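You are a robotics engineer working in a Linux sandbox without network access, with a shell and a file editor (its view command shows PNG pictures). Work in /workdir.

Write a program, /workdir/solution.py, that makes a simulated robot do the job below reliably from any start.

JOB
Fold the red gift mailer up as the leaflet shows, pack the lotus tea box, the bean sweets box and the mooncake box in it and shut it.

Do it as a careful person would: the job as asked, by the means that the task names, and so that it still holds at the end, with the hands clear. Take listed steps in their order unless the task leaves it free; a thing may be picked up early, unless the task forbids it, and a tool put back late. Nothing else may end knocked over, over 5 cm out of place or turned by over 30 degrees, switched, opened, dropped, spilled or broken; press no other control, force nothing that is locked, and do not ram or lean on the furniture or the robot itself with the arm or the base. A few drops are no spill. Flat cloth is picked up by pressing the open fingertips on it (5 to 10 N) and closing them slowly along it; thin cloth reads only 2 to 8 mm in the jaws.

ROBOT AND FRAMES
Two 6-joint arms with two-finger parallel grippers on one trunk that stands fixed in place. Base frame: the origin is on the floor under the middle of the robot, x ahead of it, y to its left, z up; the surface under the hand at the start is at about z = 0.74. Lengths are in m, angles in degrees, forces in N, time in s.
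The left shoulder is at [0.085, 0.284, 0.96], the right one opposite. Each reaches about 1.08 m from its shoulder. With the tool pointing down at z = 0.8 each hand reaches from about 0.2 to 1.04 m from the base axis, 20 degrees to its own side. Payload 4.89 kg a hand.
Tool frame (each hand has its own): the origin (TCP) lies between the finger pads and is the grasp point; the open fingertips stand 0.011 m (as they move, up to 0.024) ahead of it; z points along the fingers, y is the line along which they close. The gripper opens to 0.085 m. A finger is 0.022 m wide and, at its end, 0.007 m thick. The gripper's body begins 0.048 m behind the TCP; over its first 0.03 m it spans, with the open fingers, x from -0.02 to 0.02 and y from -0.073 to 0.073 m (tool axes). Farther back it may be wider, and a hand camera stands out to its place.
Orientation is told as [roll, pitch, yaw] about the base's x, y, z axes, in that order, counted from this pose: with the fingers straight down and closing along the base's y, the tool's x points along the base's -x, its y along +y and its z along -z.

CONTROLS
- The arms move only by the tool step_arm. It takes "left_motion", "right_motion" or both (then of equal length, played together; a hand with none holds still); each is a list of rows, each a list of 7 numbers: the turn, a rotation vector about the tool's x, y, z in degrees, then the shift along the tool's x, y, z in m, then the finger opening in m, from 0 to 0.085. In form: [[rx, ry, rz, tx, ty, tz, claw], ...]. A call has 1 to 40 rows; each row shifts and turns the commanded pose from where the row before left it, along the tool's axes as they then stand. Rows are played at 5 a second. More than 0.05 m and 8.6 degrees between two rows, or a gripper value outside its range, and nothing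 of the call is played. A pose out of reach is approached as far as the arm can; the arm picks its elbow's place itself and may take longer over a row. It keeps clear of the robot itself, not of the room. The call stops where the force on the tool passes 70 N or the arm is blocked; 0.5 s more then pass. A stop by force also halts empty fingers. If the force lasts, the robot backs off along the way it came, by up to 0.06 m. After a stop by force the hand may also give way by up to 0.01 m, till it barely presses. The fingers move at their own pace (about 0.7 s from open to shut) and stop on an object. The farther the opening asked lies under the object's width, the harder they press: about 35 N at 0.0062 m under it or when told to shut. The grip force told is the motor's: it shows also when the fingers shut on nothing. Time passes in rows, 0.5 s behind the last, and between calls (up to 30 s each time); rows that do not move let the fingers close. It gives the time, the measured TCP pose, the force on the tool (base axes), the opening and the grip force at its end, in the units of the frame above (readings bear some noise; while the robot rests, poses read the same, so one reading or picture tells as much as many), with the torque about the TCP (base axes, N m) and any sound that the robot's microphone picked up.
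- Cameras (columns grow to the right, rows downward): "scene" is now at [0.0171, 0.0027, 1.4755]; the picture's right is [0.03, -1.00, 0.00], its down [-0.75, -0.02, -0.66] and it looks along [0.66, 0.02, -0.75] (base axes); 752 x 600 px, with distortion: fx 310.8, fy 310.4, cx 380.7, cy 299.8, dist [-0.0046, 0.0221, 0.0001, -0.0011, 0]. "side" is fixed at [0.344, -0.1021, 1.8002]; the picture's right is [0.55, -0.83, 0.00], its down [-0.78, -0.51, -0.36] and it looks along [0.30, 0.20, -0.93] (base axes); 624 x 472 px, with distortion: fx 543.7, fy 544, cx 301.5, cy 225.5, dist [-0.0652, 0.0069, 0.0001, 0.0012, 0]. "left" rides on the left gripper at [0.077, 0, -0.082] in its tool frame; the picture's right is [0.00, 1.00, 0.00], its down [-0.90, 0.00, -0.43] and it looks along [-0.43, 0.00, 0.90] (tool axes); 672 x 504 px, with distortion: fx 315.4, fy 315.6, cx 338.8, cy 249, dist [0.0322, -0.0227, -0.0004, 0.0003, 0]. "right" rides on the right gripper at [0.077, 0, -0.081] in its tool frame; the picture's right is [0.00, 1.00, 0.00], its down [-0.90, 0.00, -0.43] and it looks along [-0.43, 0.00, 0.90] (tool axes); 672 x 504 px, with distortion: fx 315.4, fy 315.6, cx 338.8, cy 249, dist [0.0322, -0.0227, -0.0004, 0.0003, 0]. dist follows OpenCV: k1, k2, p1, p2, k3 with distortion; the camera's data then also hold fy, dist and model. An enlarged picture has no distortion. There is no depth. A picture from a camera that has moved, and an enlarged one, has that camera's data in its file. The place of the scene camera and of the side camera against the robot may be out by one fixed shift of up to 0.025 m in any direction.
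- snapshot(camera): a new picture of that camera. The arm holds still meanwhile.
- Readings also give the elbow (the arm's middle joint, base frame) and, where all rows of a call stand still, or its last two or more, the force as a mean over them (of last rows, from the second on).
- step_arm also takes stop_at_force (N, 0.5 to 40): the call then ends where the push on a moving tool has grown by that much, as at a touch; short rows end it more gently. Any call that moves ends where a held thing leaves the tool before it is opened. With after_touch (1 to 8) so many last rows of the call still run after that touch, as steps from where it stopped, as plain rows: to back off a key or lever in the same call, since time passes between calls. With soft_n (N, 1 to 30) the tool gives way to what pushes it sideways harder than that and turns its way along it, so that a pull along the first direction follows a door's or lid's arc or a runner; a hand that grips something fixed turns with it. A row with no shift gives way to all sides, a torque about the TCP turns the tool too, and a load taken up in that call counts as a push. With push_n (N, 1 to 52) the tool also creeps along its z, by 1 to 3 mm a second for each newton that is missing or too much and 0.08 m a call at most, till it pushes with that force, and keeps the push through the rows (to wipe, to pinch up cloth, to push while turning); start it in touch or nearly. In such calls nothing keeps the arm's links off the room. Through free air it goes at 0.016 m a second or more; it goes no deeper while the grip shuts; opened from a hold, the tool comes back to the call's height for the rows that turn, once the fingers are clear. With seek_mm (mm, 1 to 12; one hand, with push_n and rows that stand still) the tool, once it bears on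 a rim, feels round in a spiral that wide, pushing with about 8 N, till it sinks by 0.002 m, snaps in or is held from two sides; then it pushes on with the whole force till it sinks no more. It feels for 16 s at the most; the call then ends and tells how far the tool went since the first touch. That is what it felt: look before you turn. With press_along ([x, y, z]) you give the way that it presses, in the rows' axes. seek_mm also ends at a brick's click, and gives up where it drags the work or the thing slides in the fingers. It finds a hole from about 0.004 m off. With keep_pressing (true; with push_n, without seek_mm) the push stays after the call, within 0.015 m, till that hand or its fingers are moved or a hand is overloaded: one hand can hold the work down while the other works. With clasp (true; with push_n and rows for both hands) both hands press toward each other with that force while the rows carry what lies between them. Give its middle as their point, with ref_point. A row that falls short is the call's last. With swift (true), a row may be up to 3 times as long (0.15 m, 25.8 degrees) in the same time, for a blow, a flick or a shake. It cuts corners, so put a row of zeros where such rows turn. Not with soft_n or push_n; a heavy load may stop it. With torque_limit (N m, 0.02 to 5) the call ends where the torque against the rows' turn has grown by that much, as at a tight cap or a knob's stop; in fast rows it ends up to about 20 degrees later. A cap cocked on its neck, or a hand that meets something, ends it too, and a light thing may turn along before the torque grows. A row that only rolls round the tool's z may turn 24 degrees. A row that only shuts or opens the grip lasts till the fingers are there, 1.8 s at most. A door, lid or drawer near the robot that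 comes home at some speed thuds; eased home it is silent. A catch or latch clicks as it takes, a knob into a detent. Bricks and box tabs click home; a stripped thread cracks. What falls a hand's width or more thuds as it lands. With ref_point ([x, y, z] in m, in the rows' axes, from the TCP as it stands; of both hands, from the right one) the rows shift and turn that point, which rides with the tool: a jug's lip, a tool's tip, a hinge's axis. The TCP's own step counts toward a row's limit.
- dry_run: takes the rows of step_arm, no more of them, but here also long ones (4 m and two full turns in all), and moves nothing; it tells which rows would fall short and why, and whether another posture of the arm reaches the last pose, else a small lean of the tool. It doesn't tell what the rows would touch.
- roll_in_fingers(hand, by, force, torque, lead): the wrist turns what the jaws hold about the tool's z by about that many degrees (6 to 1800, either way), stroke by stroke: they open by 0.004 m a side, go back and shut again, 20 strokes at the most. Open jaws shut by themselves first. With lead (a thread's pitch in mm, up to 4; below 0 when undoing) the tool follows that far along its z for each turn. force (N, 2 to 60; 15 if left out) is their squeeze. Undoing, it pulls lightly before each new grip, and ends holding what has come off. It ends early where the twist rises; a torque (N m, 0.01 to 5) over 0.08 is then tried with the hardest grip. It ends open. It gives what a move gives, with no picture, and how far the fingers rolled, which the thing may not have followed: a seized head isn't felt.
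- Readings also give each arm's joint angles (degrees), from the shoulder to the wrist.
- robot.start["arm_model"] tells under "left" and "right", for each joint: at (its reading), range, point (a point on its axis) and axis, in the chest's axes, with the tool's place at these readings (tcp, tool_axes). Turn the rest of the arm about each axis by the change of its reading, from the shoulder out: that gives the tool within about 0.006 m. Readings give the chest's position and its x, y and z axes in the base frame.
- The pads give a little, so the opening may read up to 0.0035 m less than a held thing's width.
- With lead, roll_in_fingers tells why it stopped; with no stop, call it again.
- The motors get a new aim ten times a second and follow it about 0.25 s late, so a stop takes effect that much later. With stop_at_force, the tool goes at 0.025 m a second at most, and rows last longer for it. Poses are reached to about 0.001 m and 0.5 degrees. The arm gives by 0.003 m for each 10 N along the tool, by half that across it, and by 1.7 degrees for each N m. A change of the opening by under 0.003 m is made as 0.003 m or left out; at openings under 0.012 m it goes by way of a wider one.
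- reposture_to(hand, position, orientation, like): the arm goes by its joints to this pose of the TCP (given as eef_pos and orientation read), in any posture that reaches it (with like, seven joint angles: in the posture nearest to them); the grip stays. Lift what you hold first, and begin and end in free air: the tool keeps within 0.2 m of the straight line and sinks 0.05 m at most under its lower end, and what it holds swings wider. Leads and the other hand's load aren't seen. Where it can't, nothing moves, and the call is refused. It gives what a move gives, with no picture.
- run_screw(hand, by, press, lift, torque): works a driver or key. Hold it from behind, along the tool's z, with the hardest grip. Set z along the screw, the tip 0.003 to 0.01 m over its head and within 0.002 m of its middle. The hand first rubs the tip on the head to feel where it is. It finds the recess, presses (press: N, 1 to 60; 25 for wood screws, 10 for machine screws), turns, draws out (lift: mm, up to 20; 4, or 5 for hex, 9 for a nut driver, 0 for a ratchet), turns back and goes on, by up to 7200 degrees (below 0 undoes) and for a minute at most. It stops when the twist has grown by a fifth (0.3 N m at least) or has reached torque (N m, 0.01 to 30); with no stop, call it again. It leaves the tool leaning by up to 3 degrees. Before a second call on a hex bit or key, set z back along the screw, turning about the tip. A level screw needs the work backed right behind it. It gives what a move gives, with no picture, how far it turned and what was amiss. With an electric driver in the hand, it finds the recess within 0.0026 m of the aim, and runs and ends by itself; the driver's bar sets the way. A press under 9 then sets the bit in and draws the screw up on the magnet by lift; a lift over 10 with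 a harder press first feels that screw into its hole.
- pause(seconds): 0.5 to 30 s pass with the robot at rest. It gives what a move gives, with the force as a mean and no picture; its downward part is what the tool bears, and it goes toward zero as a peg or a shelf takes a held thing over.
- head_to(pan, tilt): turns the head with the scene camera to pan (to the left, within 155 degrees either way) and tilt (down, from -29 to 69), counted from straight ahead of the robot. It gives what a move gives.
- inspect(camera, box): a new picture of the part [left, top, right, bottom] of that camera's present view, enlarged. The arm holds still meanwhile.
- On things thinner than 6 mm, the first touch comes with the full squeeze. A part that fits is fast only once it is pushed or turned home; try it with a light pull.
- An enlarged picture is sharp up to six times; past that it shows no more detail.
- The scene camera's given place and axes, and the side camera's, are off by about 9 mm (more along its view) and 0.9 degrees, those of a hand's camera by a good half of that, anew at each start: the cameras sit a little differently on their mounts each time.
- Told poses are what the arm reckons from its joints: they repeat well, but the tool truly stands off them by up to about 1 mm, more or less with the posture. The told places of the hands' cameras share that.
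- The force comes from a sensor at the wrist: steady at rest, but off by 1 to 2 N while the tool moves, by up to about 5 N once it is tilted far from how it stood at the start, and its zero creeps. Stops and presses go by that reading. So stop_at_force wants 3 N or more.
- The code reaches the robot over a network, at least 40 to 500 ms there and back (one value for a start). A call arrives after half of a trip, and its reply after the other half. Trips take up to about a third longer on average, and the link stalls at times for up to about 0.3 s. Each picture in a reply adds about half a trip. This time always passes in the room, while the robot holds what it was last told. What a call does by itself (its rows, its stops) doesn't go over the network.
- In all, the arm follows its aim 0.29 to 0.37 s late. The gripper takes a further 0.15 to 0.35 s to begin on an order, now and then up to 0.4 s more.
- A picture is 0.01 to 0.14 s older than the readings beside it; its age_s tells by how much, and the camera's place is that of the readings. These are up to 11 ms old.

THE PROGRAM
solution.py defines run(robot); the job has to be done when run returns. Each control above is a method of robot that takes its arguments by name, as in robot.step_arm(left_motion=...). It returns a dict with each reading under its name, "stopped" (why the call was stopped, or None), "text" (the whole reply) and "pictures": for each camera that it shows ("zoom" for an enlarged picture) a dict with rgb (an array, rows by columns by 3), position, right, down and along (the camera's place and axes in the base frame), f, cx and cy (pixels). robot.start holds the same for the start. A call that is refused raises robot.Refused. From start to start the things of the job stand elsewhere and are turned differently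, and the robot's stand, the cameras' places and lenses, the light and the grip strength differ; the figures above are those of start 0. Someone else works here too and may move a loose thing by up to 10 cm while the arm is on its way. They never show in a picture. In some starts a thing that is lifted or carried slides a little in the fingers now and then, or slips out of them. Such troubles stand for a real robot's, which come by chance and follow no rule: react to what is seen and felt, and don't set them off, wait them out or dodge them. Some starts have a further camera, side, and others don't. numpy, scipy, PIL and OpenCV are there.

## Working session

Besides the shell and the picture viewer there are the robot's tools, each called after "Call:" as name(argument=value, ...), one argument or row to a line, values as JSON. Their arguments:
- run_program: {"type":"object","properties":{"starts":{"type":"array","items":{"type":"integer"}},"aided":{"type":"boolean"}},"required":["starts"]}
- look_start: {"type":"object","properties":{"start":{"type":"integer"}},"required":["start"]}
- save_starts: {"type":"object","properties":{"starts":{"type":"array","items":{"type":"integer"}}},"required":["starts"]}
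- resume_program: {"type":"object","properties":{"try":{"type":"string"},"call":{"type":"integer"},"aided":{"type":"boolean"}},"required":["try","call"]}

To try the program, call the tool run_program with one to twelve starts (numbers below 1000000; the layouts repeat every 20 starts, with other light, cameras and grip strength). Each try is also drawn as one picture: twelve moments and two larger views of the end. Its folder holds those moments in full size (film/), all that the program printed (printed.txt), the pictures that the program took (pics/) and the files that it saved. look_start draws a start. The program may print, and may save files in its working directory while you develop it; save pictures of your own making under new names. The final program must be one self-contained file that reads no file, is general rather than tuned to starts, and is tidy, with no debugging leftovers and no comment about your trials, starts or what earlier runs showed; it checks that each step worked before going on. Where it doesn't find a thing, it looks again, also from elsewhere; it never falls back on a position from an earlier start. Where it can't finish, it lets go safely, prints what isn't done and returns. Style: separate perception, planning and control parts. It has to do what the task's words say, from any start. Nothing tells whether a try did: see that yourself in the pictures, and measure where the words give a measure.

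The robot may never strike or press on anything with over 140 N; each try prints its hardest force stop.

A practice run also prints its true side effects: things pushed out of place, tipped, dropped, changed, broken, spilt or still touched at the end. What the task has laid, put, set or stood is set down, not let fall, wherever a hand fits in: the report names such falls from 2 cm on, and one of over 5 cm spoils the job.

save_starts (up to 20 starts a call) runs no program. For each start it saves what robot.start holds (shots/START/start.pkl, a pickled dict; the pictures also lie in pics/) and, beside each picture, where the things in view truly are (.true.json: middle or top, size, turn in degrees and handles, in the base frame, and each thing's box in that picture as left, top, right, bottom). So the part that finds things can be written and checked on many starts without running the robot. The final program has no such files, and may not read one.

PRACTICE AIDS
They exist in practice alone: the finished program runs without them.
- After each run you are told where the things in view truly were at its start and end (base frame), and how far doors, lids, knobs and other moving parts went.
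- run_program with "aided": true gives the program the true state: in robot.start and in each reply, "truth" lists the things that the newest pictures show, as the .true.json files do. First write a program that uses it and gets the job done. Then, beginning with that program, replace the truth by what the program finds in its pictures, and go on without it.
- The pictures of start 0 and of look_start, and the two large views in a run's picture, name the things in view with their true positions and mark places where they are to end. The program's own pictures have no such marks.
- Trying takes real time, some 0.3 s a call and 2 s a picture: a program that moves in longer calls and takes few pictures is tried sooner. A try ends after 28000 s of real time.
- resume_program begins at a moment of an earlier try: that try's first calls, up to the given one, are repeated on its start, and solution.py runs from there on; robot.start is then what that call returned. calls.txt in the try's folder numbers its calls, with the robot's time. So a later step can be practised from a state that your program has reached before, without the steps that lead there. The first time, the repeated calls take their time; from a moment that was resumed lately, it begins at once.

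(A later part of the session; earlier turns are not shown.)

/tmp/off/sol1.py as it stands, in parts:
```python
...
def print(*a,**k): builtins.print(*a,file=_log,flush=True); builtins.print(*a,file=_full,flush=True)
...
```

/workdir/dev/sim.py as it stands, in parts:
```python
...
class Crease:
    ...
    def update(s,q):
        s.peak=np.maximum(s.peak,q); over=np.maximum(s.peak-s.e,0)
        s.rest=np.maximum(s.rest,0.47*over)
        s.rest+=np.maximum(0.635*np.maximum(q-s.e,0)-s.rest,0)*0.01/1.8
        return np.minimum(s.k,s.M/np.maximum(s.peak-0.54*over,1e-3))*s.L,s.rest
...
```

```bash
cd /workdir; cat src/c_vision.py
```

```text
# ---------------------------------------------------------------- perception

TABLE_TINT = (-0.23, -0.27)    # logarithms of its red and its blue over its green


class Picture:
    """A camera picture.  `mount` corrects the camera's told place: a turn and a shift in its own axes."""

    def __init__(self, camera, data, mount):
        self.camera, self.mount = camera, mount
        self.told_position = np.array(data["position"], float) * 1000
        u, _, v = np.linalg.svd(np.array([data["right"], data["down"], data["along"]], float))
        self.told_axes = u @ v
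        self.focal = np.array([data["f"], data.get("fy", data["f"])], float)
        self.centre = np.array([data["cx"], data["cy"]], float)
        self.distortion = np.array(data.get("dist", np.zeros(5)), float)
        self.rgb = cv2.GaussianBlur(np.asarray(data["rgb"], np.float32), (0, 0), 0.6)
        red, green, _ = np.moveaxis(self.rgb, 2, 0)
        self.excess = red - green
        self.redness = self.excess / (red + green + 20)
        evidence = np.where(self.redness > 0.2, 1, -0.7 * (green > 60)).astype(np.float32)   # a dark hand hides things
        self.evidence = cv2.resize(evidence, None, fx=0.5, fy=0.5, interpolation=cv2.INTER_AREA)

    def masks(self, dimmest, glow=0.0):
        """Masks of the table's green, the card's red, the hands' dark grey and each box's own colour.

        `glow` allows for the red light that the card casts.
        """
        logs = np.log(self.rgb + dimmest / 6)
        tint = logs[..., ::2] - logs[..., 1:2] - TABLE_TINT
        table = (np.abs(tint).max(2) < 0.16) & (self.rgb[..., 1] > 60)
        brightness = 130
        if table.sum() > 2000:
            tint, brightness = tint - np.median(tint[table], 0), np.median(self.rgb[table, 1])
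        red, blue = np.moveaxis(tint, 2, 0)
        lit = self.rgb.max(2) > dimmest
        grey = (np.abs(red - 0.2) < 0.16) & (np.abs(blue - 0.2) < 0.26) & (self.rgb[..., 1] < 0.65 * brightness)
        return {"table": lit & (np.abs(tint).max(2) < 0.14), "card": (self.redness > 0.2) & (blue > -0.35),
                "dark": ~lit | grey,
                LOTUS: (self.rgb[..., 1] > 0.8 * dimmest) & (red < 0.02) & (blue < -0.18),
                BEAN: lit & (red < 0.12 + glow) & (blue > 0.43 - glow),
                MOONCAKE: lit & (np.abs(red - 0.48) < 0.22) & (blue < -0.35)}

    @cached_property
    def colours(self):
        return self.masks(dimmest=45)

    def colours_within(self, *solids):
        """The masks for a shady part of the picture, where all the solids (given by their corners) show."""
        window = np.ones(self.redness.shape, bool)
        for corners in solids:
            outline = cv2.convexHull(self.project(corners).astype(np.int32))
            window &= cv2.fillConvexPoly(np.zeros(window.shape, np.uint8), outline, 1) > 0
        colours = {key: mask & window for key, mask in self.masks(dimmest=18, glow=0.11).items() if key != "table"}
        return {**colours, "dark": ~window | (self.rgb.max(2) < 14)}

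    def place(self):
        return self.told_position + self.mount[3:] @ self.told_axes, turn(self.mount[:3], 1) @ self.told_axes

    def project(self, points):
        position, axes = self.place()
        q = (np.asarray(points) - position) @ axes.T
        x, y = np.moveaxis(np.clip(q[..., :2] / np.maximum(q[..., 2:], 1), -1.6, 1.6), -1, 0)
        k1, k2, p1, p2, k3 = self.distortion
        r = np.minimum(x * x + y * y, 2.5)
        radial = 1 + r * (k1 + r * (k2 + r * k3))
        bent = np.stack([x * radial + 2 * p1 * x * y + p2 * (r + 2 * x * x),
                         y * radial + 2 * p2 * x * y + p1 * (r + 2 * y * y)], -1)
        return self.centre + self.focal * bent

    def rays(self, pixels):
        flat = ((np.asarray(pixels, float) - self.centre) / self.focal).reshape(-1, 1, 2)
        flat = cv2.undistortPoints(flat, np.eye(3), self.distortion).reshape(-1, 2)
        return np.c_[flat, np.ones(len(flat))] @ self.place()[1]

    def on_level(self, pixels, z):
        """Where the pixels' rays meet the level plane at the height z."""
        position, rays = self.place()[0], self.rays(pixels)
        return position + rays * ((z - position[2]) / np.minimum(rays[:, 2], -1e-3))[:, None]

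    def shows(self, pixels, margin=4):
        return np.all((pixels > margin) & (pixels < np.array(self.excess.shape[::-1]) - 1 - margin), -1)

    @staticmethod
    def sample(image, pixels):
        pixels = pixels.astype(np.float32)
        return cv2.remap(image, pixels[..., 0], pixels[..., 1], cv2.INTER_LINEAR, borderMode=cv2.BORDER_REPLICATE)

    def profiles(self, image, pixels, normals, offsets):
        return self.sample(image, pixels[:, None] + normals[:, None] * offsets[None, :, None])


def peaks(strength, offsets):
    """The offset, finer than the grid, and the height of each row's highest peak."""
    rows, i = np.arange(len(strength)), strength[:, 1:-1].argmax(1) + 1
    before, top, after = strength[rows, i - 1], strength[rows, i], strength[rows, i + 1]
    nudge = np.clip(0.5 * (before - after) / np.minimum(before - 2 * top + after, -1e-6), -0.5, 0.5)
    return offsets[i] + nudge * (offsets[1] - offsets[0]), top


def gauss_newton_step(values, spreads, prior, residuals, scale):
    """Improve `values` (a list of (container, key)) on robustly weighted residuals and a Gaussian prior."""
    now = residuals()
    jacobian = np.zeros((len(now), len(values)))
    for i, (holder, key) in enumerate(values):
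        holder[key] += 0.05
        jacobian[:, i] = (residuals() - now) / 0.05
        holder[key] -= 0.05
    drift = np.array([holder[key] for holder, key in values]) - prior
    step = np.zeros(len(values))
    for _ in range(4):
        weights = 1 / (1 + ((now + jacobian @ step) / scale) ** 2) ** 2 / 4
        step = -np.linalg.solve(jacobian.T @ (jacobian * weights[:, None]) + np.diag(spreads ** -2.0),
                                jacobian.T @ (now * weights) + drift / spreads ** 2)
    for (holder, key), change in zip(values, step):
        holder[key] += change


def card_depths(placed, origin, rays):
    """For each panel and ray, the multiple of the ray at which it meets the panel, or infinity."""
    depths = np.full((len(PANELS), len(rays)), np.inf)
    for row, (name, panel) in zip(depths, PANELS.items()):
        axes, offset = placed[name]
        start, ways = (origin - offset) @ axes, rays @ axes
        depth = -start[2] / np.where(np.abs(ways[:, 2]) < 1e-9, 1e-9, ways[:, 2])
        inside = ((start + ways * depth[:, None]) @ panel.normals.T <= panel.reaches + 0.7).all(1) & (depth > 0)
        row[inside] = depth[inside]
    return depths


class Marks:
    """The points of the mailer that should show in a picture, on its outline or on a pale line."""

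    def __init__(self, picture, state):
        self.picture = picture
        placed, eye = placed_panels(state), picture.place()[0]
        groups = [(name, panel.rim, panel.rim_normals, False) for name, panel in PANELS.items()]
        groups.append(("floor", SLOTS, np.tile([1.0, 0, 0], (len(SLOTS), 1)), True))
        panel, flat, spot, across, line, usable = map(np.concatenate, zip(*(
            self.candidates(placed, eye, state["z"], *group) for group in groups)))
        pixels = picture.project(spot)
        usable &= picture.shows(pixels)
        panel, flat, spot, across, line, pixels = (a[usable] for a in (panel, flat, spot, across, line, pixels))
        normals = picture.project(spot + across) - pixels
        normals /= np.maximum(np.linalg.norm(normals, axis=1), 1e-9)[:, None]
        pixel_size = (np.linalg.norm(spot - eye, axis=1) / picture.focal[0])[:, None]
        depths = card_depths(placed, eye, spot - eye)
        depths[panel, np.arange(len(panel))] = np.inf
        hidden = depths.min(0) < 0.985
        backed, fronted = (np.isfinite(card_depths(placed, eye, spot + across * pixel_size * k - eye)).any(0)
                           for k in (4, -2.5))
        keep = ~hidden & fronted & (line | ~backed)
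        self.panel, self.flat, self.normals, self.line = panel[keep], flat[keep], normals[keep], (line & backed)[keep]
        self.across = across[keep]

    @staticmethod
    def candidates(placed, eye, table, name, rim, rim_normals, slot):
        axes, offset = placed[name]
        view = (eye - offset) @ axes - rim
        view /= np.linalg.norm(view, axis=1)[:, None]
        facing, cut_facing = view[:, 2], (view * rim_normals).sum(1)
        pale = np.abs(rim_normals[:, 1]) > 0.5     # cuts across the flutes are cream, cuts along them red
        line = slot | pale & (cut_facing > 0.45) & ((rim @ axes[2] + offset[2]) > table + 12)
        depth = np.where(line, 0, np.where((cut_facing > 0) & ~pale, -1, 1) * np.sign(facing) * CARD / 2)
        flat = rim + depth[:, None] * [0, 0, 1]
        across = np.cross(np.cross(rim_normals, (0, 0, 1)), view)
        across *= np.sign((across * rim_normals).sum(1))[:, None]
        across /= np.maximum(np.linalg.norm(across, axis=1), 1e-9)[:, None]
        usable = line | (np.abs(facing) > 0.15)
        index = np.full(len(rim), list(PANELS).index(name))
        return index, flat, flat @ axes.T + offset, across @ axes.T, line, usable

    def pixels(self, placed):
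        axes, offsets = map(np.array, zip(*placed.values()))
        return self.picture.project(np.einsum("nij,nj->ni", axes[self.panel], self.flat) + offsets[self.panel])

    def seek(self, placed, reach):
        """Look along each mark's normal for its edge or line."""
        pixels, picture = self.pixels(placed), self.picture
        self.found, self.targets = np.zeros(len(pixels), bool), pixels
        if not len(pixels):
            return
        offsets = steps(-reach, reach, 0.5)

        def at(image, shift):
            return picture.profiles(image, pixels, self.normals, offsets + shift)

        inner, outer = at(picture.redness, -2.5), at(picture.redness, 2.5)
        fall = (at(picture.excess, -0.75) - at(picture.excess, 0.75)) / 25
        edge = np.minimum(fall, 1 + fall / 10) * (inner > 0.17) * (outer < 0.15) * (inner - outer > 0.13)
        inner, outer = at(picture.redness, -3.5), at(picture.redness, 3.5)
        dip = (np.minimum(inner, outer) - (at(picture.redness, -0.7) + at(picture.redness, 0.7)) / 2) / 0.15
        line = np.minimum(dip, 1 + dip / 10) * (np.minimum(inner, outer) > 0.2)
        strength = np.where(self.line[:, None], line, edge) * (1 - 0.03 * (offsets / reach) ** 2)
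        offset, height = peaks(strength, offsets)
        self.found = (height > 0.35) & (np.abs(offset) < reach - 0.6)
        self.targets = pixels + self.normals * offset[:, None]

    def misfit(self, placed):
        return ((self.pixels(placed) - self.targets) * self.normals).sum(1)[self.found]


def fit_mailer(pictures, state, spreads, mounts=(), reaches=(12, 8, 5, 3, 3, 3)):
    """Refine the state's entries named in `spreads`, and the given mounts, on the pictures' edges.

    Returns the share of the marks that show where they should.
    """
    values = [(state, key) for key in spreads] + [(mount, i) for mount in mounts for i in range(6)]
    sigmas = np.array(list(spreads.values()) + [0.6, 0.6, 0.6, 5, 5, 5] * len(mounts), float)
    prior = np.array([state[key] for key in spreads] + [0] * 6 * len(mounts), float)

    def residuals():
        placed = placed_panels(state)
        return np.concatenate([m.misfit(placed) for m in marks])

    for reach in reaches:
        marks = [Marks(picture, state) for picture in pictures]
        for m in marks:
            m.seek(placed_panels(state), reach)
        gauss_newton_step(values, sigmas, prior, residuals, max(1.2, reach / 2.5))
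    return np.sum(np.abs(residuals()) < 1.5) / max(sum(len(m.panel) for m in marks), 100)


def find_table_edge(pictures, z):
    """The table's near edge as a frame: x along the edge to the right, y onto the table."""
    xs, ys = steps(150, 800, 1), steps(-450, 450, 10)
    grid = np.stack([*np.meshgrid(xs, ys), np.full((len(ys), len(xs)), z)], -1)
    points = []
    for picture in pictures:
        pixels = picture.project(grid)
        seen = cv2.erode(picture.shows(pixels).astype(np.uint8), np.ones((1, 25), np.uint8)) > 0
        redness = picture.sample(picture.redness, pixels)
        mean = cv2.blur(redness, (9, 1))
        before, after = np.roll(mean, 7, 1), np.roll(mean, -7, 1)
        lit = cv2.erode(picture.sample(picture.rgb[..., 1].copy(), pixels), np.ones((1, 25), np.uint8)) > 45
        fall = (np.roll(redness, 1, 1) - np.roll(redness, -1, 1)) * (
            seen & lit & (before - after > 0.07) & (after < -0.05) & (np.abs(before - 0.05) < 0.1))
        x, height = peaks(fall, xs)
        points += [(a, b) for a, b, h in zip(x, ys, height) if h > 0.012]
    points = np.array(points).reshape(-1, 2)
    lines = [(x - slope * y, slope) for x, y in points[::3] for slope in steps(-0.06, 0.06, 0.01)]
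    near = max((np.abs(points[:, 0] - x - slope * points[:, 1]) < 3 for x, slope in lines), key=np.sum, default=[])
    if np.sum(near) < 12:
        return None
    slope, x = np.polyfit(points[near, 1], points[near, 0], 1)
    return Frame((x, 0, z), -90 - np.degrees(slope))


def overlap(pictures, state):
    """How well the mailer's silhouette covers what is red and spares what is not."""
    placed = placed_panels(state)
    outlines = [panel.outline @ placed[name][0].T + placed[name][1] for name, panel in PANELS.items()]
    ends = np.cumsum([len(outline) for outline in outlines])[:-1]
    total = 0.0
    for picture in pictures:
        mask = np.zeros(picture.evidence.shape, np.uint8)
        for polygon in np.split(((picture.project(np.vstack(outlines)) - 0.5) * 4).astype(np.int32), ends):
            cv2.fillConvexPoly(mask, polygon, 1, cv2.LINE_8, 3)
        total += cv2.mean(picture.evidence, mask)[0] * cv2.countNonZero(mask)
    return total


def climb(rate, state, strides, halvings=2):
    """The best rating that is reached by steps from the state, and the state that has it."""
    best = rate(state)
    for scale in 0.5 ** np.arange(halvings + 1):
        improved = True
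        while improved:
            improved = False
            for key, stride in strides.items():
                for change in (stride * scale, -stride * scale):
                    trial = {**state, key: state[key] + change}
                    score = rate(trial)
                    if score > best:
                        best, state, improved = score, trial, True
                        break
    return best, state


def search_mailer(pictures, state):
    """The mailer's place, sought at every turn round the largest patch of red."""
    patches = []
    for picture in pictures:
        red = cv2.morphologyEx((picture.redness > 0.2).astype(np.uint8), cv2.MORPH_OPEN, np.ones((5, 5), np.uint8))
        _, _, stats, middles = cv2.connectedComponentsWithStats(red)
        patches += [(area, picture.on_level([middle], state["z"])[0])
                    for area, middle in zip(stats[1:, cv2.CC_STAT_AREA], middles[1:])]
    if not patches:
        raise Trouble("the mailer is not in sight")
    middle = max(patches, key=lambda patch: patch[0])[1]
    rate, trials = partial(overlap, pictures), []
    for yaw in range(-180, 180, 20):
        x, y, _ = middle - turn_z(yaw) @ (0, 45, 0)
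        trials.append(climb(rate, {**state, "x": x, "y": y, "yaw": yaw}, {"x": 24, "y": 24, "yaw": 8}, 1))
    return climb(rate, max(trials, key=lambda trial: trial[0])[1], {"x": 6, "y": 6, "yaw": 2}, 1)[1]


def box_cover(picture, image, state):
    """The sum of the image over a box's silhouette, and the silhouette's area."""
    outline = cv2.convexHull(picture.project(Box(**state).corners()).astype(np.float32))[:, 0]
    low = np.clip(outline.min(0).astype(int) - 1, 0, np.array(image.shape[::-1]) - 2)
    part = image[low[1]:max(int(outline[:, 1].max()), low[1]) + 2, low[0]:max(int(outline[:, 0].max()), low[0]) + 2]
    mask = np.zeros(part.shape, np.uint8)
    cv2.fillConvexPoly(mask, np.round((outline - low) * 8).astype(np.int32), 255, cv2.LINE_AA, 3)
    return float(np.sum(part * mask)) / 255, max(cv2.contourArea(outline), 1)


def fit_box(picture, colours, name, z):
    """The named box as the picture shows it, standing at the height z, and how well it shows; or None."""
    own = cv2.morphologyEx(colours[name].astype(np.uint8), cv2.MORPH_OPEN, np.ones((2, 2), np.uint8))
    other = np.any([colours[key] for key in colours if key not in (name, "dark")], 0)
    face = cv2.morphologyEx((~other & ~colours["dark"]).astype(np.uint8), cv2.MORPH_CLOSE, np.ones((5, 5), np.uint8))
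    if name == MOONCAKE:     # it has no white face, unlike its neighbours
        other |= face > 0
        face &= cv2.morphologyEx(cv2.dilate(own, None), cv2.MORPH_CLOSE, np.ones((15, 15), np.uint8))
    evidence = np.where(face, 0.8 + 0.4 * own, -1.0 * other).astype(np.float32)
    _, _, stats, middles = cv2.connectedComponentsWithStats(own)
    width, length, height = BOX_SIZE[name]

    def rate(state):
        return box_cover(picture, evidence, state)[0]

    found = []
    for i in np.argsort(-stats[1:, cv2.CC_STAT_AREA])[:3] + 1:
        x, y, _ = spot = picture.on_level([middles[i]], z + height)[0]
        pixel_size = np.linalg.norm(spot - picture.place()[0]) / picture.focal[0]
        if pixel_size > 2.2 or stats[i, cv2.CC_STAT_AREA] * pixel_size ** 2 < 90:
            continue
        fits = []
        for size, weight in (((width, length, height), 1), ((height, length, width), 0.88),
                             ((height, width, length), 0.85)):
            trials = [climb(rate, {"x": x, "y": y, "z": z, "yaw": yaw, "size": size}, {"x": 10, "y": 10, "yaw": 12}, 1)
                      for yaw in range(0, 180, 45)]
            score, state = climb(rate, max(trials, key=lambda trial: trial[0])[1], {"x": 2, "y": 2, "yaw": 3}, 3)
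            fits.append((score * weight, state))
        state = max(fits, key=lambda fit: fit[0])[1]
        score, area = box_cover(picture, evidence, state)
        with_margin = box_cover(picture, evidence, {**state, "size": np.add(state["size"], (20, 20, 0))})[0]
        coloured = box_cover(picture, own.astype(np.float32), state)[0]
        if score > 0.55 * area and with_margin < 0.85 * score and coloured > 0.05 * area:
            found.append((Box(**state), score / area))
    return max(found, key=lambda fit: fit[1], default=None)


def bare(picture, spot, radius):
    """Whether the picture shows nothing but the table round the spot."""
    disc = [(r * cos(a), r * sin(a), 0) for r in steps(0, radius, 15) for a in range(0, 360, 15)]
    pixels, table = picture.project(spot + disc), picture.colours["table"].astype(np.float32)
    return picture.shows(pixels).all() and picture.sample(table, pixels[None]).mean() > 0.97


class Sight:
    """Takes pictures and keeps what they tell about the table, the mailer and the boxes."""

    def __init__(self, robot):
        self.robot = robot
        self.mounts = {camera: np.zeros(6) for camera in ("left", "right", "scene")}
        self.state = {"x": 0.0, "y": 0.0, "z": 740.0, "yaw": 0.0, **{name: 0.0 for name in PANELS if name != "floor"}}
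        self.fixed = set()       # creases that are locked in place
        self.table = None
        self.boxes = {}

    def picture(self, camera):
        return Picture(camera, self.robot.snapshot(camera=camera)["pictures"][camera], self.mounts[camera])

    def hand_pictures(self):
        return [self.picture(camera) for camera in HAND_NAME.values()]

    def mailer(self):
        return Frame([self.state[key] for key in "xyz"], self.state["yaw"])

    def angle(self, panel):
        return self.state[panel]

    def expect_at(self, place):
        self.state.update(x=place.origin[0], y=place.origin[1], yaw=place.yaw)

    def lock(self, angles):
        self.state.update(angles)
        self.fixed.update(angles)

    def glance(self):
        """Find the blank and the table's edge roughly, with the head's camera."""
        scene = [self.picture("scene")]
        self.state = search_mailer(scene, self.state)
        self.table = find_table_edge(scene, self.state["z"])
        return self.table is not None

    def calibrate(self, pictures):
        """Fit the hand cameras' mounts together with the flat blank's place, then find the table's edge."""
        self.state = climb(partial(overlap, pictures), self.state, {"x": 12, "y": 12, "yaw": 3})[1]
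        support = fit_mailer(pictures, self.state, {"x": 20, "y": 20, "yaw": 5, "z": 0.25},
                             [self.mounts[camera] for camera in HAND_NAME.values()], (14, 12, 8, 5, 3, 3, 3))
        table = find_table_edge([p for p in pictures if self.table.local(p.place()[0])[1] > 30], self.state["z"])
        self.table = table or self.table
        return support > 0.6 and table is not None

    def look(self, expected):
        """Follow the mailer with both hand cameras; `expected` holds the angles of newly folded creases."""
        pictures = self.hand_pictures()
        rate = partial(overlap, pictures)
        loose = [name for name in PANELS if name not in self.fixed and (self.state.get(name) or name in expected)]
        state = {**self.state, **expected}
        for _ in range(2):
            state = climb(rate, state, {"x": 12, "y": 12, "yaw": 4})[1]
            for name, angle in expected.items():
                best = max(({**state, name: other} for other in steps(0, 100, 10)), key=rate)
                if rate(best) > rate(state) + 60:
                    state = best
            state = climb(rate, state, {"x": 3, "y": 3, "yaw": 1, **dict.fromkeys(expected, 6)}, 1)[1]
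            if fit_mailer(pictures, state, {"x": 5, "y": 5, "yaw": 2, **dict.fromkeys(loose, 6)}) > 0.45:
                self.state = state
                return True
            state = search_mailer(pictures, state)
        return False

    def inside(self, box):
        x, y, _ = np.abs(self.mailer().local(box.origin))
        return x < HALF_WIDTH - 15 and y < HALF_DEPTH - 8 and self.angle("front wall") > 45

    def find_box(self, name, pictures):
        """The named box on the table as the pictures show it best, or None."""
        fits = [fit_box(picture, picture.colours, name, self.state["z"]) for picture in pictures]
        fits = [fit for fit in fits if fit and self.table.local(fit[0].origin)[1] > 0]
        self.boxes[name] = max(fits, key=lambda fit: fit[1])[0] if fits else None
        return self.boxes[name]

    def packed_box(self, name, picture):
        """The named box as it lies in the mailer, or None."""
        room, opening = (self.mailer().point(CUBE * size + (0, 0, z)) for size, z in
                         (((166, 108, 30), CARD), ((166, 104, 0), HEIGHT + CARD)))
        fit = fit_box(picture, picture.colours_within(room, opening), name, self.state["z"] + CARD)
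        self.boxes[name] = fit[0] if fit and self.inside(fit[0]) else None
        return self.boxes[name]
```

```bash
cd /workdir; for s in 41 63; do awk '/^-- roll the right/{c++} c==1' runs/027_start$s/full.txt | sed -n 17,34p | cut -c1-120 | sed 's/^\(#[0-9]*\) t[0-9]* L[^|]*|/\1/'; echo; done; awk '/^-- roll the right/{c++} c==2' runs/027_start65/full.txt | cut -c1-130 | head -32; grep -c "" runs/027_start65/full.txt; cut -c1-140 runs/027_start65/log.txt | tail -12
```

```text
#147 R 124,-1,109.0 F0,-0,-2 w60 @593,0,-90 row83 rfe89
#148 R 103,-2,87.7 F2,0,0 w60 @593,1,-90 riw13 rwt18 rbe90 row90
#149 R 91,-1,79.0 F2,-1,1 w60 @593,2,-90 rwt45
#150 R 80,-1,64.8 F1,-0,2 w60 @593,1,-90 rwt75
#151 R 79,-2,53.1 F0,-0,2 w60 @593,1,-90 riw11 rwt93
#152 R 85,-2,43.4 F-2,1,3 w61 @593,0,-90 riw22 rwt99
#153 R 72,-2,32.7 F0,-0,3 w53 @593,0,-90 riw31
#154 R 79,-1,31.0 F-1,0,2 w45 @593,-1,-90 riw44
#155 R 84,-2,31.7 F-0,0,2 w36 @593,-1,-90 riw53 lbe88 lfe88
#156 R 86,-3,33.8 F-0,0,1 w26 @594,-1,-90 riw60
#157 R 87,-4,34.6 F-0,-0,2 w20 @594,-1,-89 riw73 rwt90
#158 R 87,-3,34.8 F-3,-1,3 w17 @594,-2,-90 riw82 rwt85
#159 R 75,-2,30.8 F1,-0,2 w52 @593,1,-90 riw57 rwt80 lbe90 lfe90
#160 R 82,-1,28.0 F0,0,2 w48 @593,0,-90 riw63 rwt86
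#161 R 86,-2,29.4 F0,-0,2 w38 @593,0,-90 riw68 rwt89
#162 R 88,-4,33.1 F0,-0,2 w25 @594,-1,-89 riw80 rwt85
#163 R 88,-1,34.0 F0,-0,1 w17 @593,0,-90 riw105 rwt70 stopped in row 2 (right hand): the 
#164 R 89,-1,33.5 F-0,-0,0 w17 @593,0,-90 

#147 R 125,0,107.6 F0,2,-1 w60 @609,1,-91 rfe89 rbe89 row83
#148 R 102,0,87.0 F2,1,1 w60 @609,1,-91 row90 rwt20 riw13
#149 R 88,0,78.4 F1,0,1 w60 @609,1,-91 rwt46
#150 R 78,-0,64.3 F1,0,2 w60 @609,1,-91 rwt75
#151 R 78,0,53.3 F0,-0,2 w60 @609,1,-91 rwt93 riw11
#152 R 84,-0,41.8 F-1,-0,2 w60 @609,0,-91 rwt99 riw25
#153 R 72,-0,31.6 F1,-0,2 w52 @609,1,-91 riw33
#154 R 80,0,30.0 F0,-1,2 w44 @609,1,-91 riw46
#155 R 85,0,31.3 F0,-1,2 w35 @609,1,-91 riw54
#156 R 86,0,33.0 F-0,-1,-0 w26 @609,1,-91 riw61
#157 R 87,0,34.6 F0,-1,1 w21 @609,1,-91 rwt82 riw81
#158 R 88,-0,35.0 F-1,-0,1 w14 @609,0,-91 rwt74 riw98
#159 R 74,-0,30.8 F1,-0,1 w53 @609,1,-91 rwt72 riw64
#160 R 82,0,28.3 F1,-2,0 w50 @609,1,-91 rwt79 riw71
#161 R 86,1,30.0 F1,-2,1 w40 @608,1,-91 riw75
#162 R 89,1,33.2 F1,-1,0 w25 @608,1,-91 rwt83 riw81
#163 R 88,1,33.9 F1,-1,0 w17 @608,1,-91 rwt80 riw99 heard: click, click stopped in row 2
#164 R 89,1,33.0 F0,-0,-0 w17 @608,1,-91 

-- roll the right wall over its ears
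#196 t360 L -91,2,71.2 F-0,0,2 w55 @593,-4,-91 bw82
#197 t361 L -91,2,61.3 F-0,-1,5 w55 @593,-4,-91 fw82 rwt54 riw59
#198 t362 L -90,3,60.6 F0,-0,8 w56 @593,-4,-91 fw80 bw84
#199 t363 L -90,3,59.6 F-1,1,10 w56 @593,-4,-91 fw82
#200 t368 L -91,3,58.8 F0,0,10 w54 @593,-4,-91 lid-3 bw87
#201 t374 L -91,1,57.6 F0,1,8 w50 @593,-4,-91 fw85
#202 t380 L -91,1,57.1 F-1,1,9 w47 @593,-4,-91 
#203 t385 L -90,1,56.9 F0,1,9 w45 @593,-3,-91 bw89
#204 t388 L -72,-3,56.0 F-0,-1,8 w45 | R 113,-2,30.7 F3,0,3 w65 @595,14,-92 lbe99 rfe85 fw89 lfe103 row18 rwt84 riw51 rbe85
#205 t389 L -40,-5,52.6 F-0,0,1 w44 | R 123,-3,31.2 F1,-1,1 w52 @597,46,-92 lbe82 rfe79 fw79 lid-1 bw75 lfe86 rwt61 riw57 rbe81
#206 t390 L -41,-5,52.6 F-0,0,1 w44 | R 131,-3,29.0 F1,-1,0 w44 @597,45,-92 rfe66 row30 rwt57 rbe78
#207 t392 L -41,-4,52.6 F-0,0,1 w44 | R 135,-2,30.1 F1,-1,0 w35 @596,45,-92 rwt54 riw54
#208 t393 L -38,-3,52.7 F0,0,1 w44 | R 141,-2,32.1 F1,-1,0 w25 @596,49,-92 fw77 row27 rwt47 riw48
#209 t395 L -34,-3,52.7 F-0,0,1 w44 | R 146,-2,33.8 F-0,-0,0 w16 @596,53,-92 rwt40 riw42
#210 t396 L -29,-3,52.6 F-0,0,1 w44 | R 151,-2,33.3 F-1,0,0 w7 @596,57,-92 rwt35 riw36
#211 t398 L -27,-4,52.7 F0,0,1 w44 | R 154,-3,33.4 F-0,0,0 w3 @597,60,-92 rwt32 riw32
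#212 t400 L -21,-4,52.7 F-0,-0,1 w44 | R 160,-2,14.1 F0,1,1 w3 @597,66,-92 row8 rwt42 riw41
#213 t401 L -24,-4,52.7 F-0,0,1 w44 | R 155,-3,19.1 F-0,-0,0 w14 @597,63,-92 row15
#214 t402 L -24,-5,52.7 F-0,0,1 w44 | R 157,-3,19.0 F-1,0,0 w5 @598,63,-92 bw73 rwt39 riw39
#215 t404 L -24,-4,52.7 F-0,0,1 w44 | R 155,-3,18.3 F-0,0,0 w13 @597,63,-92 riw42
#216 t405 L -24,-4,52.7 F-0,0,1 w44 | R 155,-2,11.6 F-0,0,0 w13 @597,63,-92 row10 rwt44 riw46
#217 t406 L -24,-4,52.7 F-0,0,1 w44 | R 158,-3,11.2 F-1,-0,1 w4 @597,63,-92 row8 rwt55 riw30
#218 t407 L -23,-4,52.7 F0,0,1 w44 | R 156,-2,10.4 F-0,0,1 w14 @597,64,-92 rwt50 riw41
#219 t409 L -23,-4,52.7 F0,0,1 w44 | R 156,-2,11.2 F-1,-0,1 w30 @597,64,-92 row11
#220 t411 L -25,-3,52.7 F0,0,1 w44 | R 160,-2,95.1 F-1,0,0 w64 @596,62,-92 row22 rwt46 riw46
#221 t413 L -25,-3,52.7 F0,-0,1 w44 | R 156,-1,69.4 F-0,-0,1 @596,62,-92 
#222 t414 L -25,-3,52.7 F0,-0,1 w44 | R 156,-1,59.9 F-0,0,1 @596,62,-92 
#223 t415 L -25,-3,52.7 F-0,-0,1 w44 | R 156,-1,55.8 F-0,-0,1 @596,62,-92 
#224 t416 L -25,-3,52.7 F-0,-0,1 w44 | R 156,-1,51.7 F-0,0,1 @596,62,-92 
#224 t416 right wall ove: X F10 @596,62,-92 rfe67 fw77 bw73 row22 rwt46 riw46 rbe78 
Could not roll the right wall over its ears: a hand does not bear on the mailer
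306
#195 t355 right wall ove: False F8 @593,-4,-91 rfe90 fw89 bw88 row89 rwt72 riw101 rbe90  stopped in row 1 (right hand): the held thing left 
#224 t416 right wall ove: X F10 @596,62,-92 rfe67 fw77 bw73 row22 rwt46 riw46 rbe78 
Could not roll the right wall over its ears: a hand does not bear on the mailer
  look True 0.50 [-0.1 -0.3] -0.4 fw87(77)
#258 t486 right wall ove: X F7 @597,62,-92 rfe92 fw86 bw84 row15 rwt86 riw95 rbe92 
Could not roll the right wall over its ears: a hand does not bear on the mailer
  look True 0.65 [-1.1 -0.4] -0.6 row90(20)
#293 t547 right wall ove: X F8 @596,62,-92 lid-3 bw88  stopped in row 4 (right hand): the held thing left the tool; the commanded pose is no
Could not roll the right wall over its ears: a hand does not bear on the mailer
  look True 0.64 [-1.1 -0.1] -0.6 row91(19)
left to do 9
end -1.3 1.2
```

```bash
cd /workdir; cat > /tmp/r3.py <<'E'
import re,sys,glob
for f in sorted(glob.glob(sys.argv[1]+'/full.txt')):
    A={}; step=None; out=[]
    for l in open(f):
        if l.startswith('--'):
            step=l; k='r' if 'right' in l else 'l'; row=None; ws=[]; n=None; clicked=False
        if not l.startswith('#'): continue
        body=l.split('@')[-1]; A.update({a:int(b) for a,b in re.findall(r' ([a-z]+)(-?\d+)(?= |$)',body)})
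        if step and 'roll' in step:
            H='R' if k=='r' else 'L'
            if row is None and A.get(k+'wt',0)>60: row=f"{k} {A['fw']}/{A['bw']}"
            m=re.search(H+r' -?(\d+),\S+,(\S+) F\S+,(\S+)(?: w(\d+))?',l)
            if m and m[4] and 50<=int(m[4])<=55 and float(m[2])<36: n=0
            elif n is not None and 'stopped' not in l:
                n+=1
                if n==5: ws.append(f"w{m[4]}({A[k+'wt']})"); n=None
            if 'click' in l and not re.search(r': (True|False|X) F',l): ws.append(f"click{m[3] if not m[4] else ''}")
            if re.search(r': (True|False|X) F',l): out.append(f"{row} {' '.join(ws)} end{A[k+'wt']}")
    print(f.split('_')[1][5:8].strip('/f'),' | '.join(out[:3]))
E
python3 /tmp/r3.py 'runs/02[567]_*'
```

```text
20 r 91/88 w10(69) end44 | None w20(43) w14(50) w15(51) end37 | None w20(43) w16(50) w16(52) end38
21 r 87/87 w15(80) w12(71) click10 end83 | l 88/87 w16(80) w13(72) w15(79) click end83
26 r 90/89 w16(82) w12(71) click14 end84 | l 88/89 w14(77) w10(69) click11 end85
28 r 91/89 w18(87) w13(72) w15(69) click14 end81 | l 91/88 w16(79) w15(69) click14 end81
29 r 90/87 w12(70) click12 end82 | l 90/86 w11(70) click13 end84
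30 r 88/88 w15(78) w10(70) click13 end84 | l 88/88 w13(72) w15(77) click13 end81
33 r 92/86 w15(76) click w10(80) end83 | l 90/88 w15(79) w9(70) click end84
34 r 91/86 w15(77) click w15(80) end82 | l 91/88 w14(75) w9(72) click end81
36 r 89/88 w16(79) w9(70) click end84 | l 90/88 w10(70) click11 end82
37 r 88/87 w16(80) w14(76) w15(78) click end81 | l 88/88 w16(83) w13(72) w15(78) click end83
44 r 90/88 w16(80) w14(73) w15(69) click15 end84 | l 91/88 w14(76) w15(70) end70
72 r 90/88 w16(81) w15(78) click end83 | l 90/88 w15(78) w15(80) click end82
20 r 88/87 w16(80) w13(72) w10(74) click14 end82 | l 88/88 w16(79) w12(71) w10(74) click15 end84
39 r 87/85 w16(82) w9(73) click10 end85 | l 88/88 w16(81) w11(70) click13 end83
40 r 91/88 w15(76) w9(71) click14 end82 | l 88/88 w13(72) w10(72) click13 end83
41 r 89/83 w15(76) w11(70) end70 | r 82/82 w10(69) end41 | r 80/80 w20(45) w15(53) w9(60) end41
42 r 90/87 w17(83) w10(70) click-0 end80 | l 87/87 w13(72) w10(70) click12 end85
43 r 88/86 w13(73) w10(69) click13 end82 | l 88/88 w14(76) w12(70) click13 end82
44 r 88/85 w16(79) w9(72) click-1 end80 | l 87/87 w14(74) w13(72) w10(72) click12 end82
45 r 88/86 w17(84) w12(71) w11(69) click23 end83 | l 87/87 w16(82) w12(70) click14 end83
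46 r 89/88 w16(82) w13(72) w9(72) click14 end81 | l 88/88 w16(81) w13(72) w9(71) click14 end81
47 r 90/87 w9(71) click13 end83 | l 88/88 w10(73) click12 end82
49 r 88/86 w16(81) w13(72) w12(71) click18 end83 | l 87/87 w16(80) w13(73) w12(71) click13 end82
51 r 91/88 w12(71) click21 end85 | l 88/87 w13(72) w9(72) click12 end82
41 r 90/88 w17(85) w11(70) click12 end83 | l 90/88 w16(81) w10(70) click13 end82
53 r 86/87 w15(79) w14(78) click end81 | l 88/87 w14(75) click w10(80) end82
54 r 88/88 w17(86) w14(70) click14 end84 | l 88/87 w16(84) w10(69) click12 end83
56 r 84/82 w11(70) click13 end81 | l 87/87 w14(76) w13(72) w9(72) click13 end82
57 r 81/80 w10(63) end38 | r 87/86 w10(60) end40 | r 87/86 w9(60) end40
59 r 79/78 w16(48) w12(51) end33 | r 88/87 w10(54) end33 | None w10(55) end33
60 r 86/84 w14(74) w13(74) w14(74) click14 end82 | l 88/87 w16(83) w9(72) click14 end81
61 r 88/86 w13(74) click w14(80) end84 | l 89/88 w15(79) w9(71) click end82
62 r 82/87 w10(70) end44 | r 88/86 w9(70) click end76 | l 88/88 w14(74) w12(71) click14 end82
63 r 89/88 w14(74) click w14(80) end83 | l 88/87 w13(72) w9(72) click14 end83
64 r 88/81 w9(61) end37 | r 87/85 w9(59) end38 | r 89/87 w10(58) end38
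65 r 90/89 w17(84) w13(72) end72 | r 89/82 w7(35) end46 | r 86/83 w7(77) end86
```

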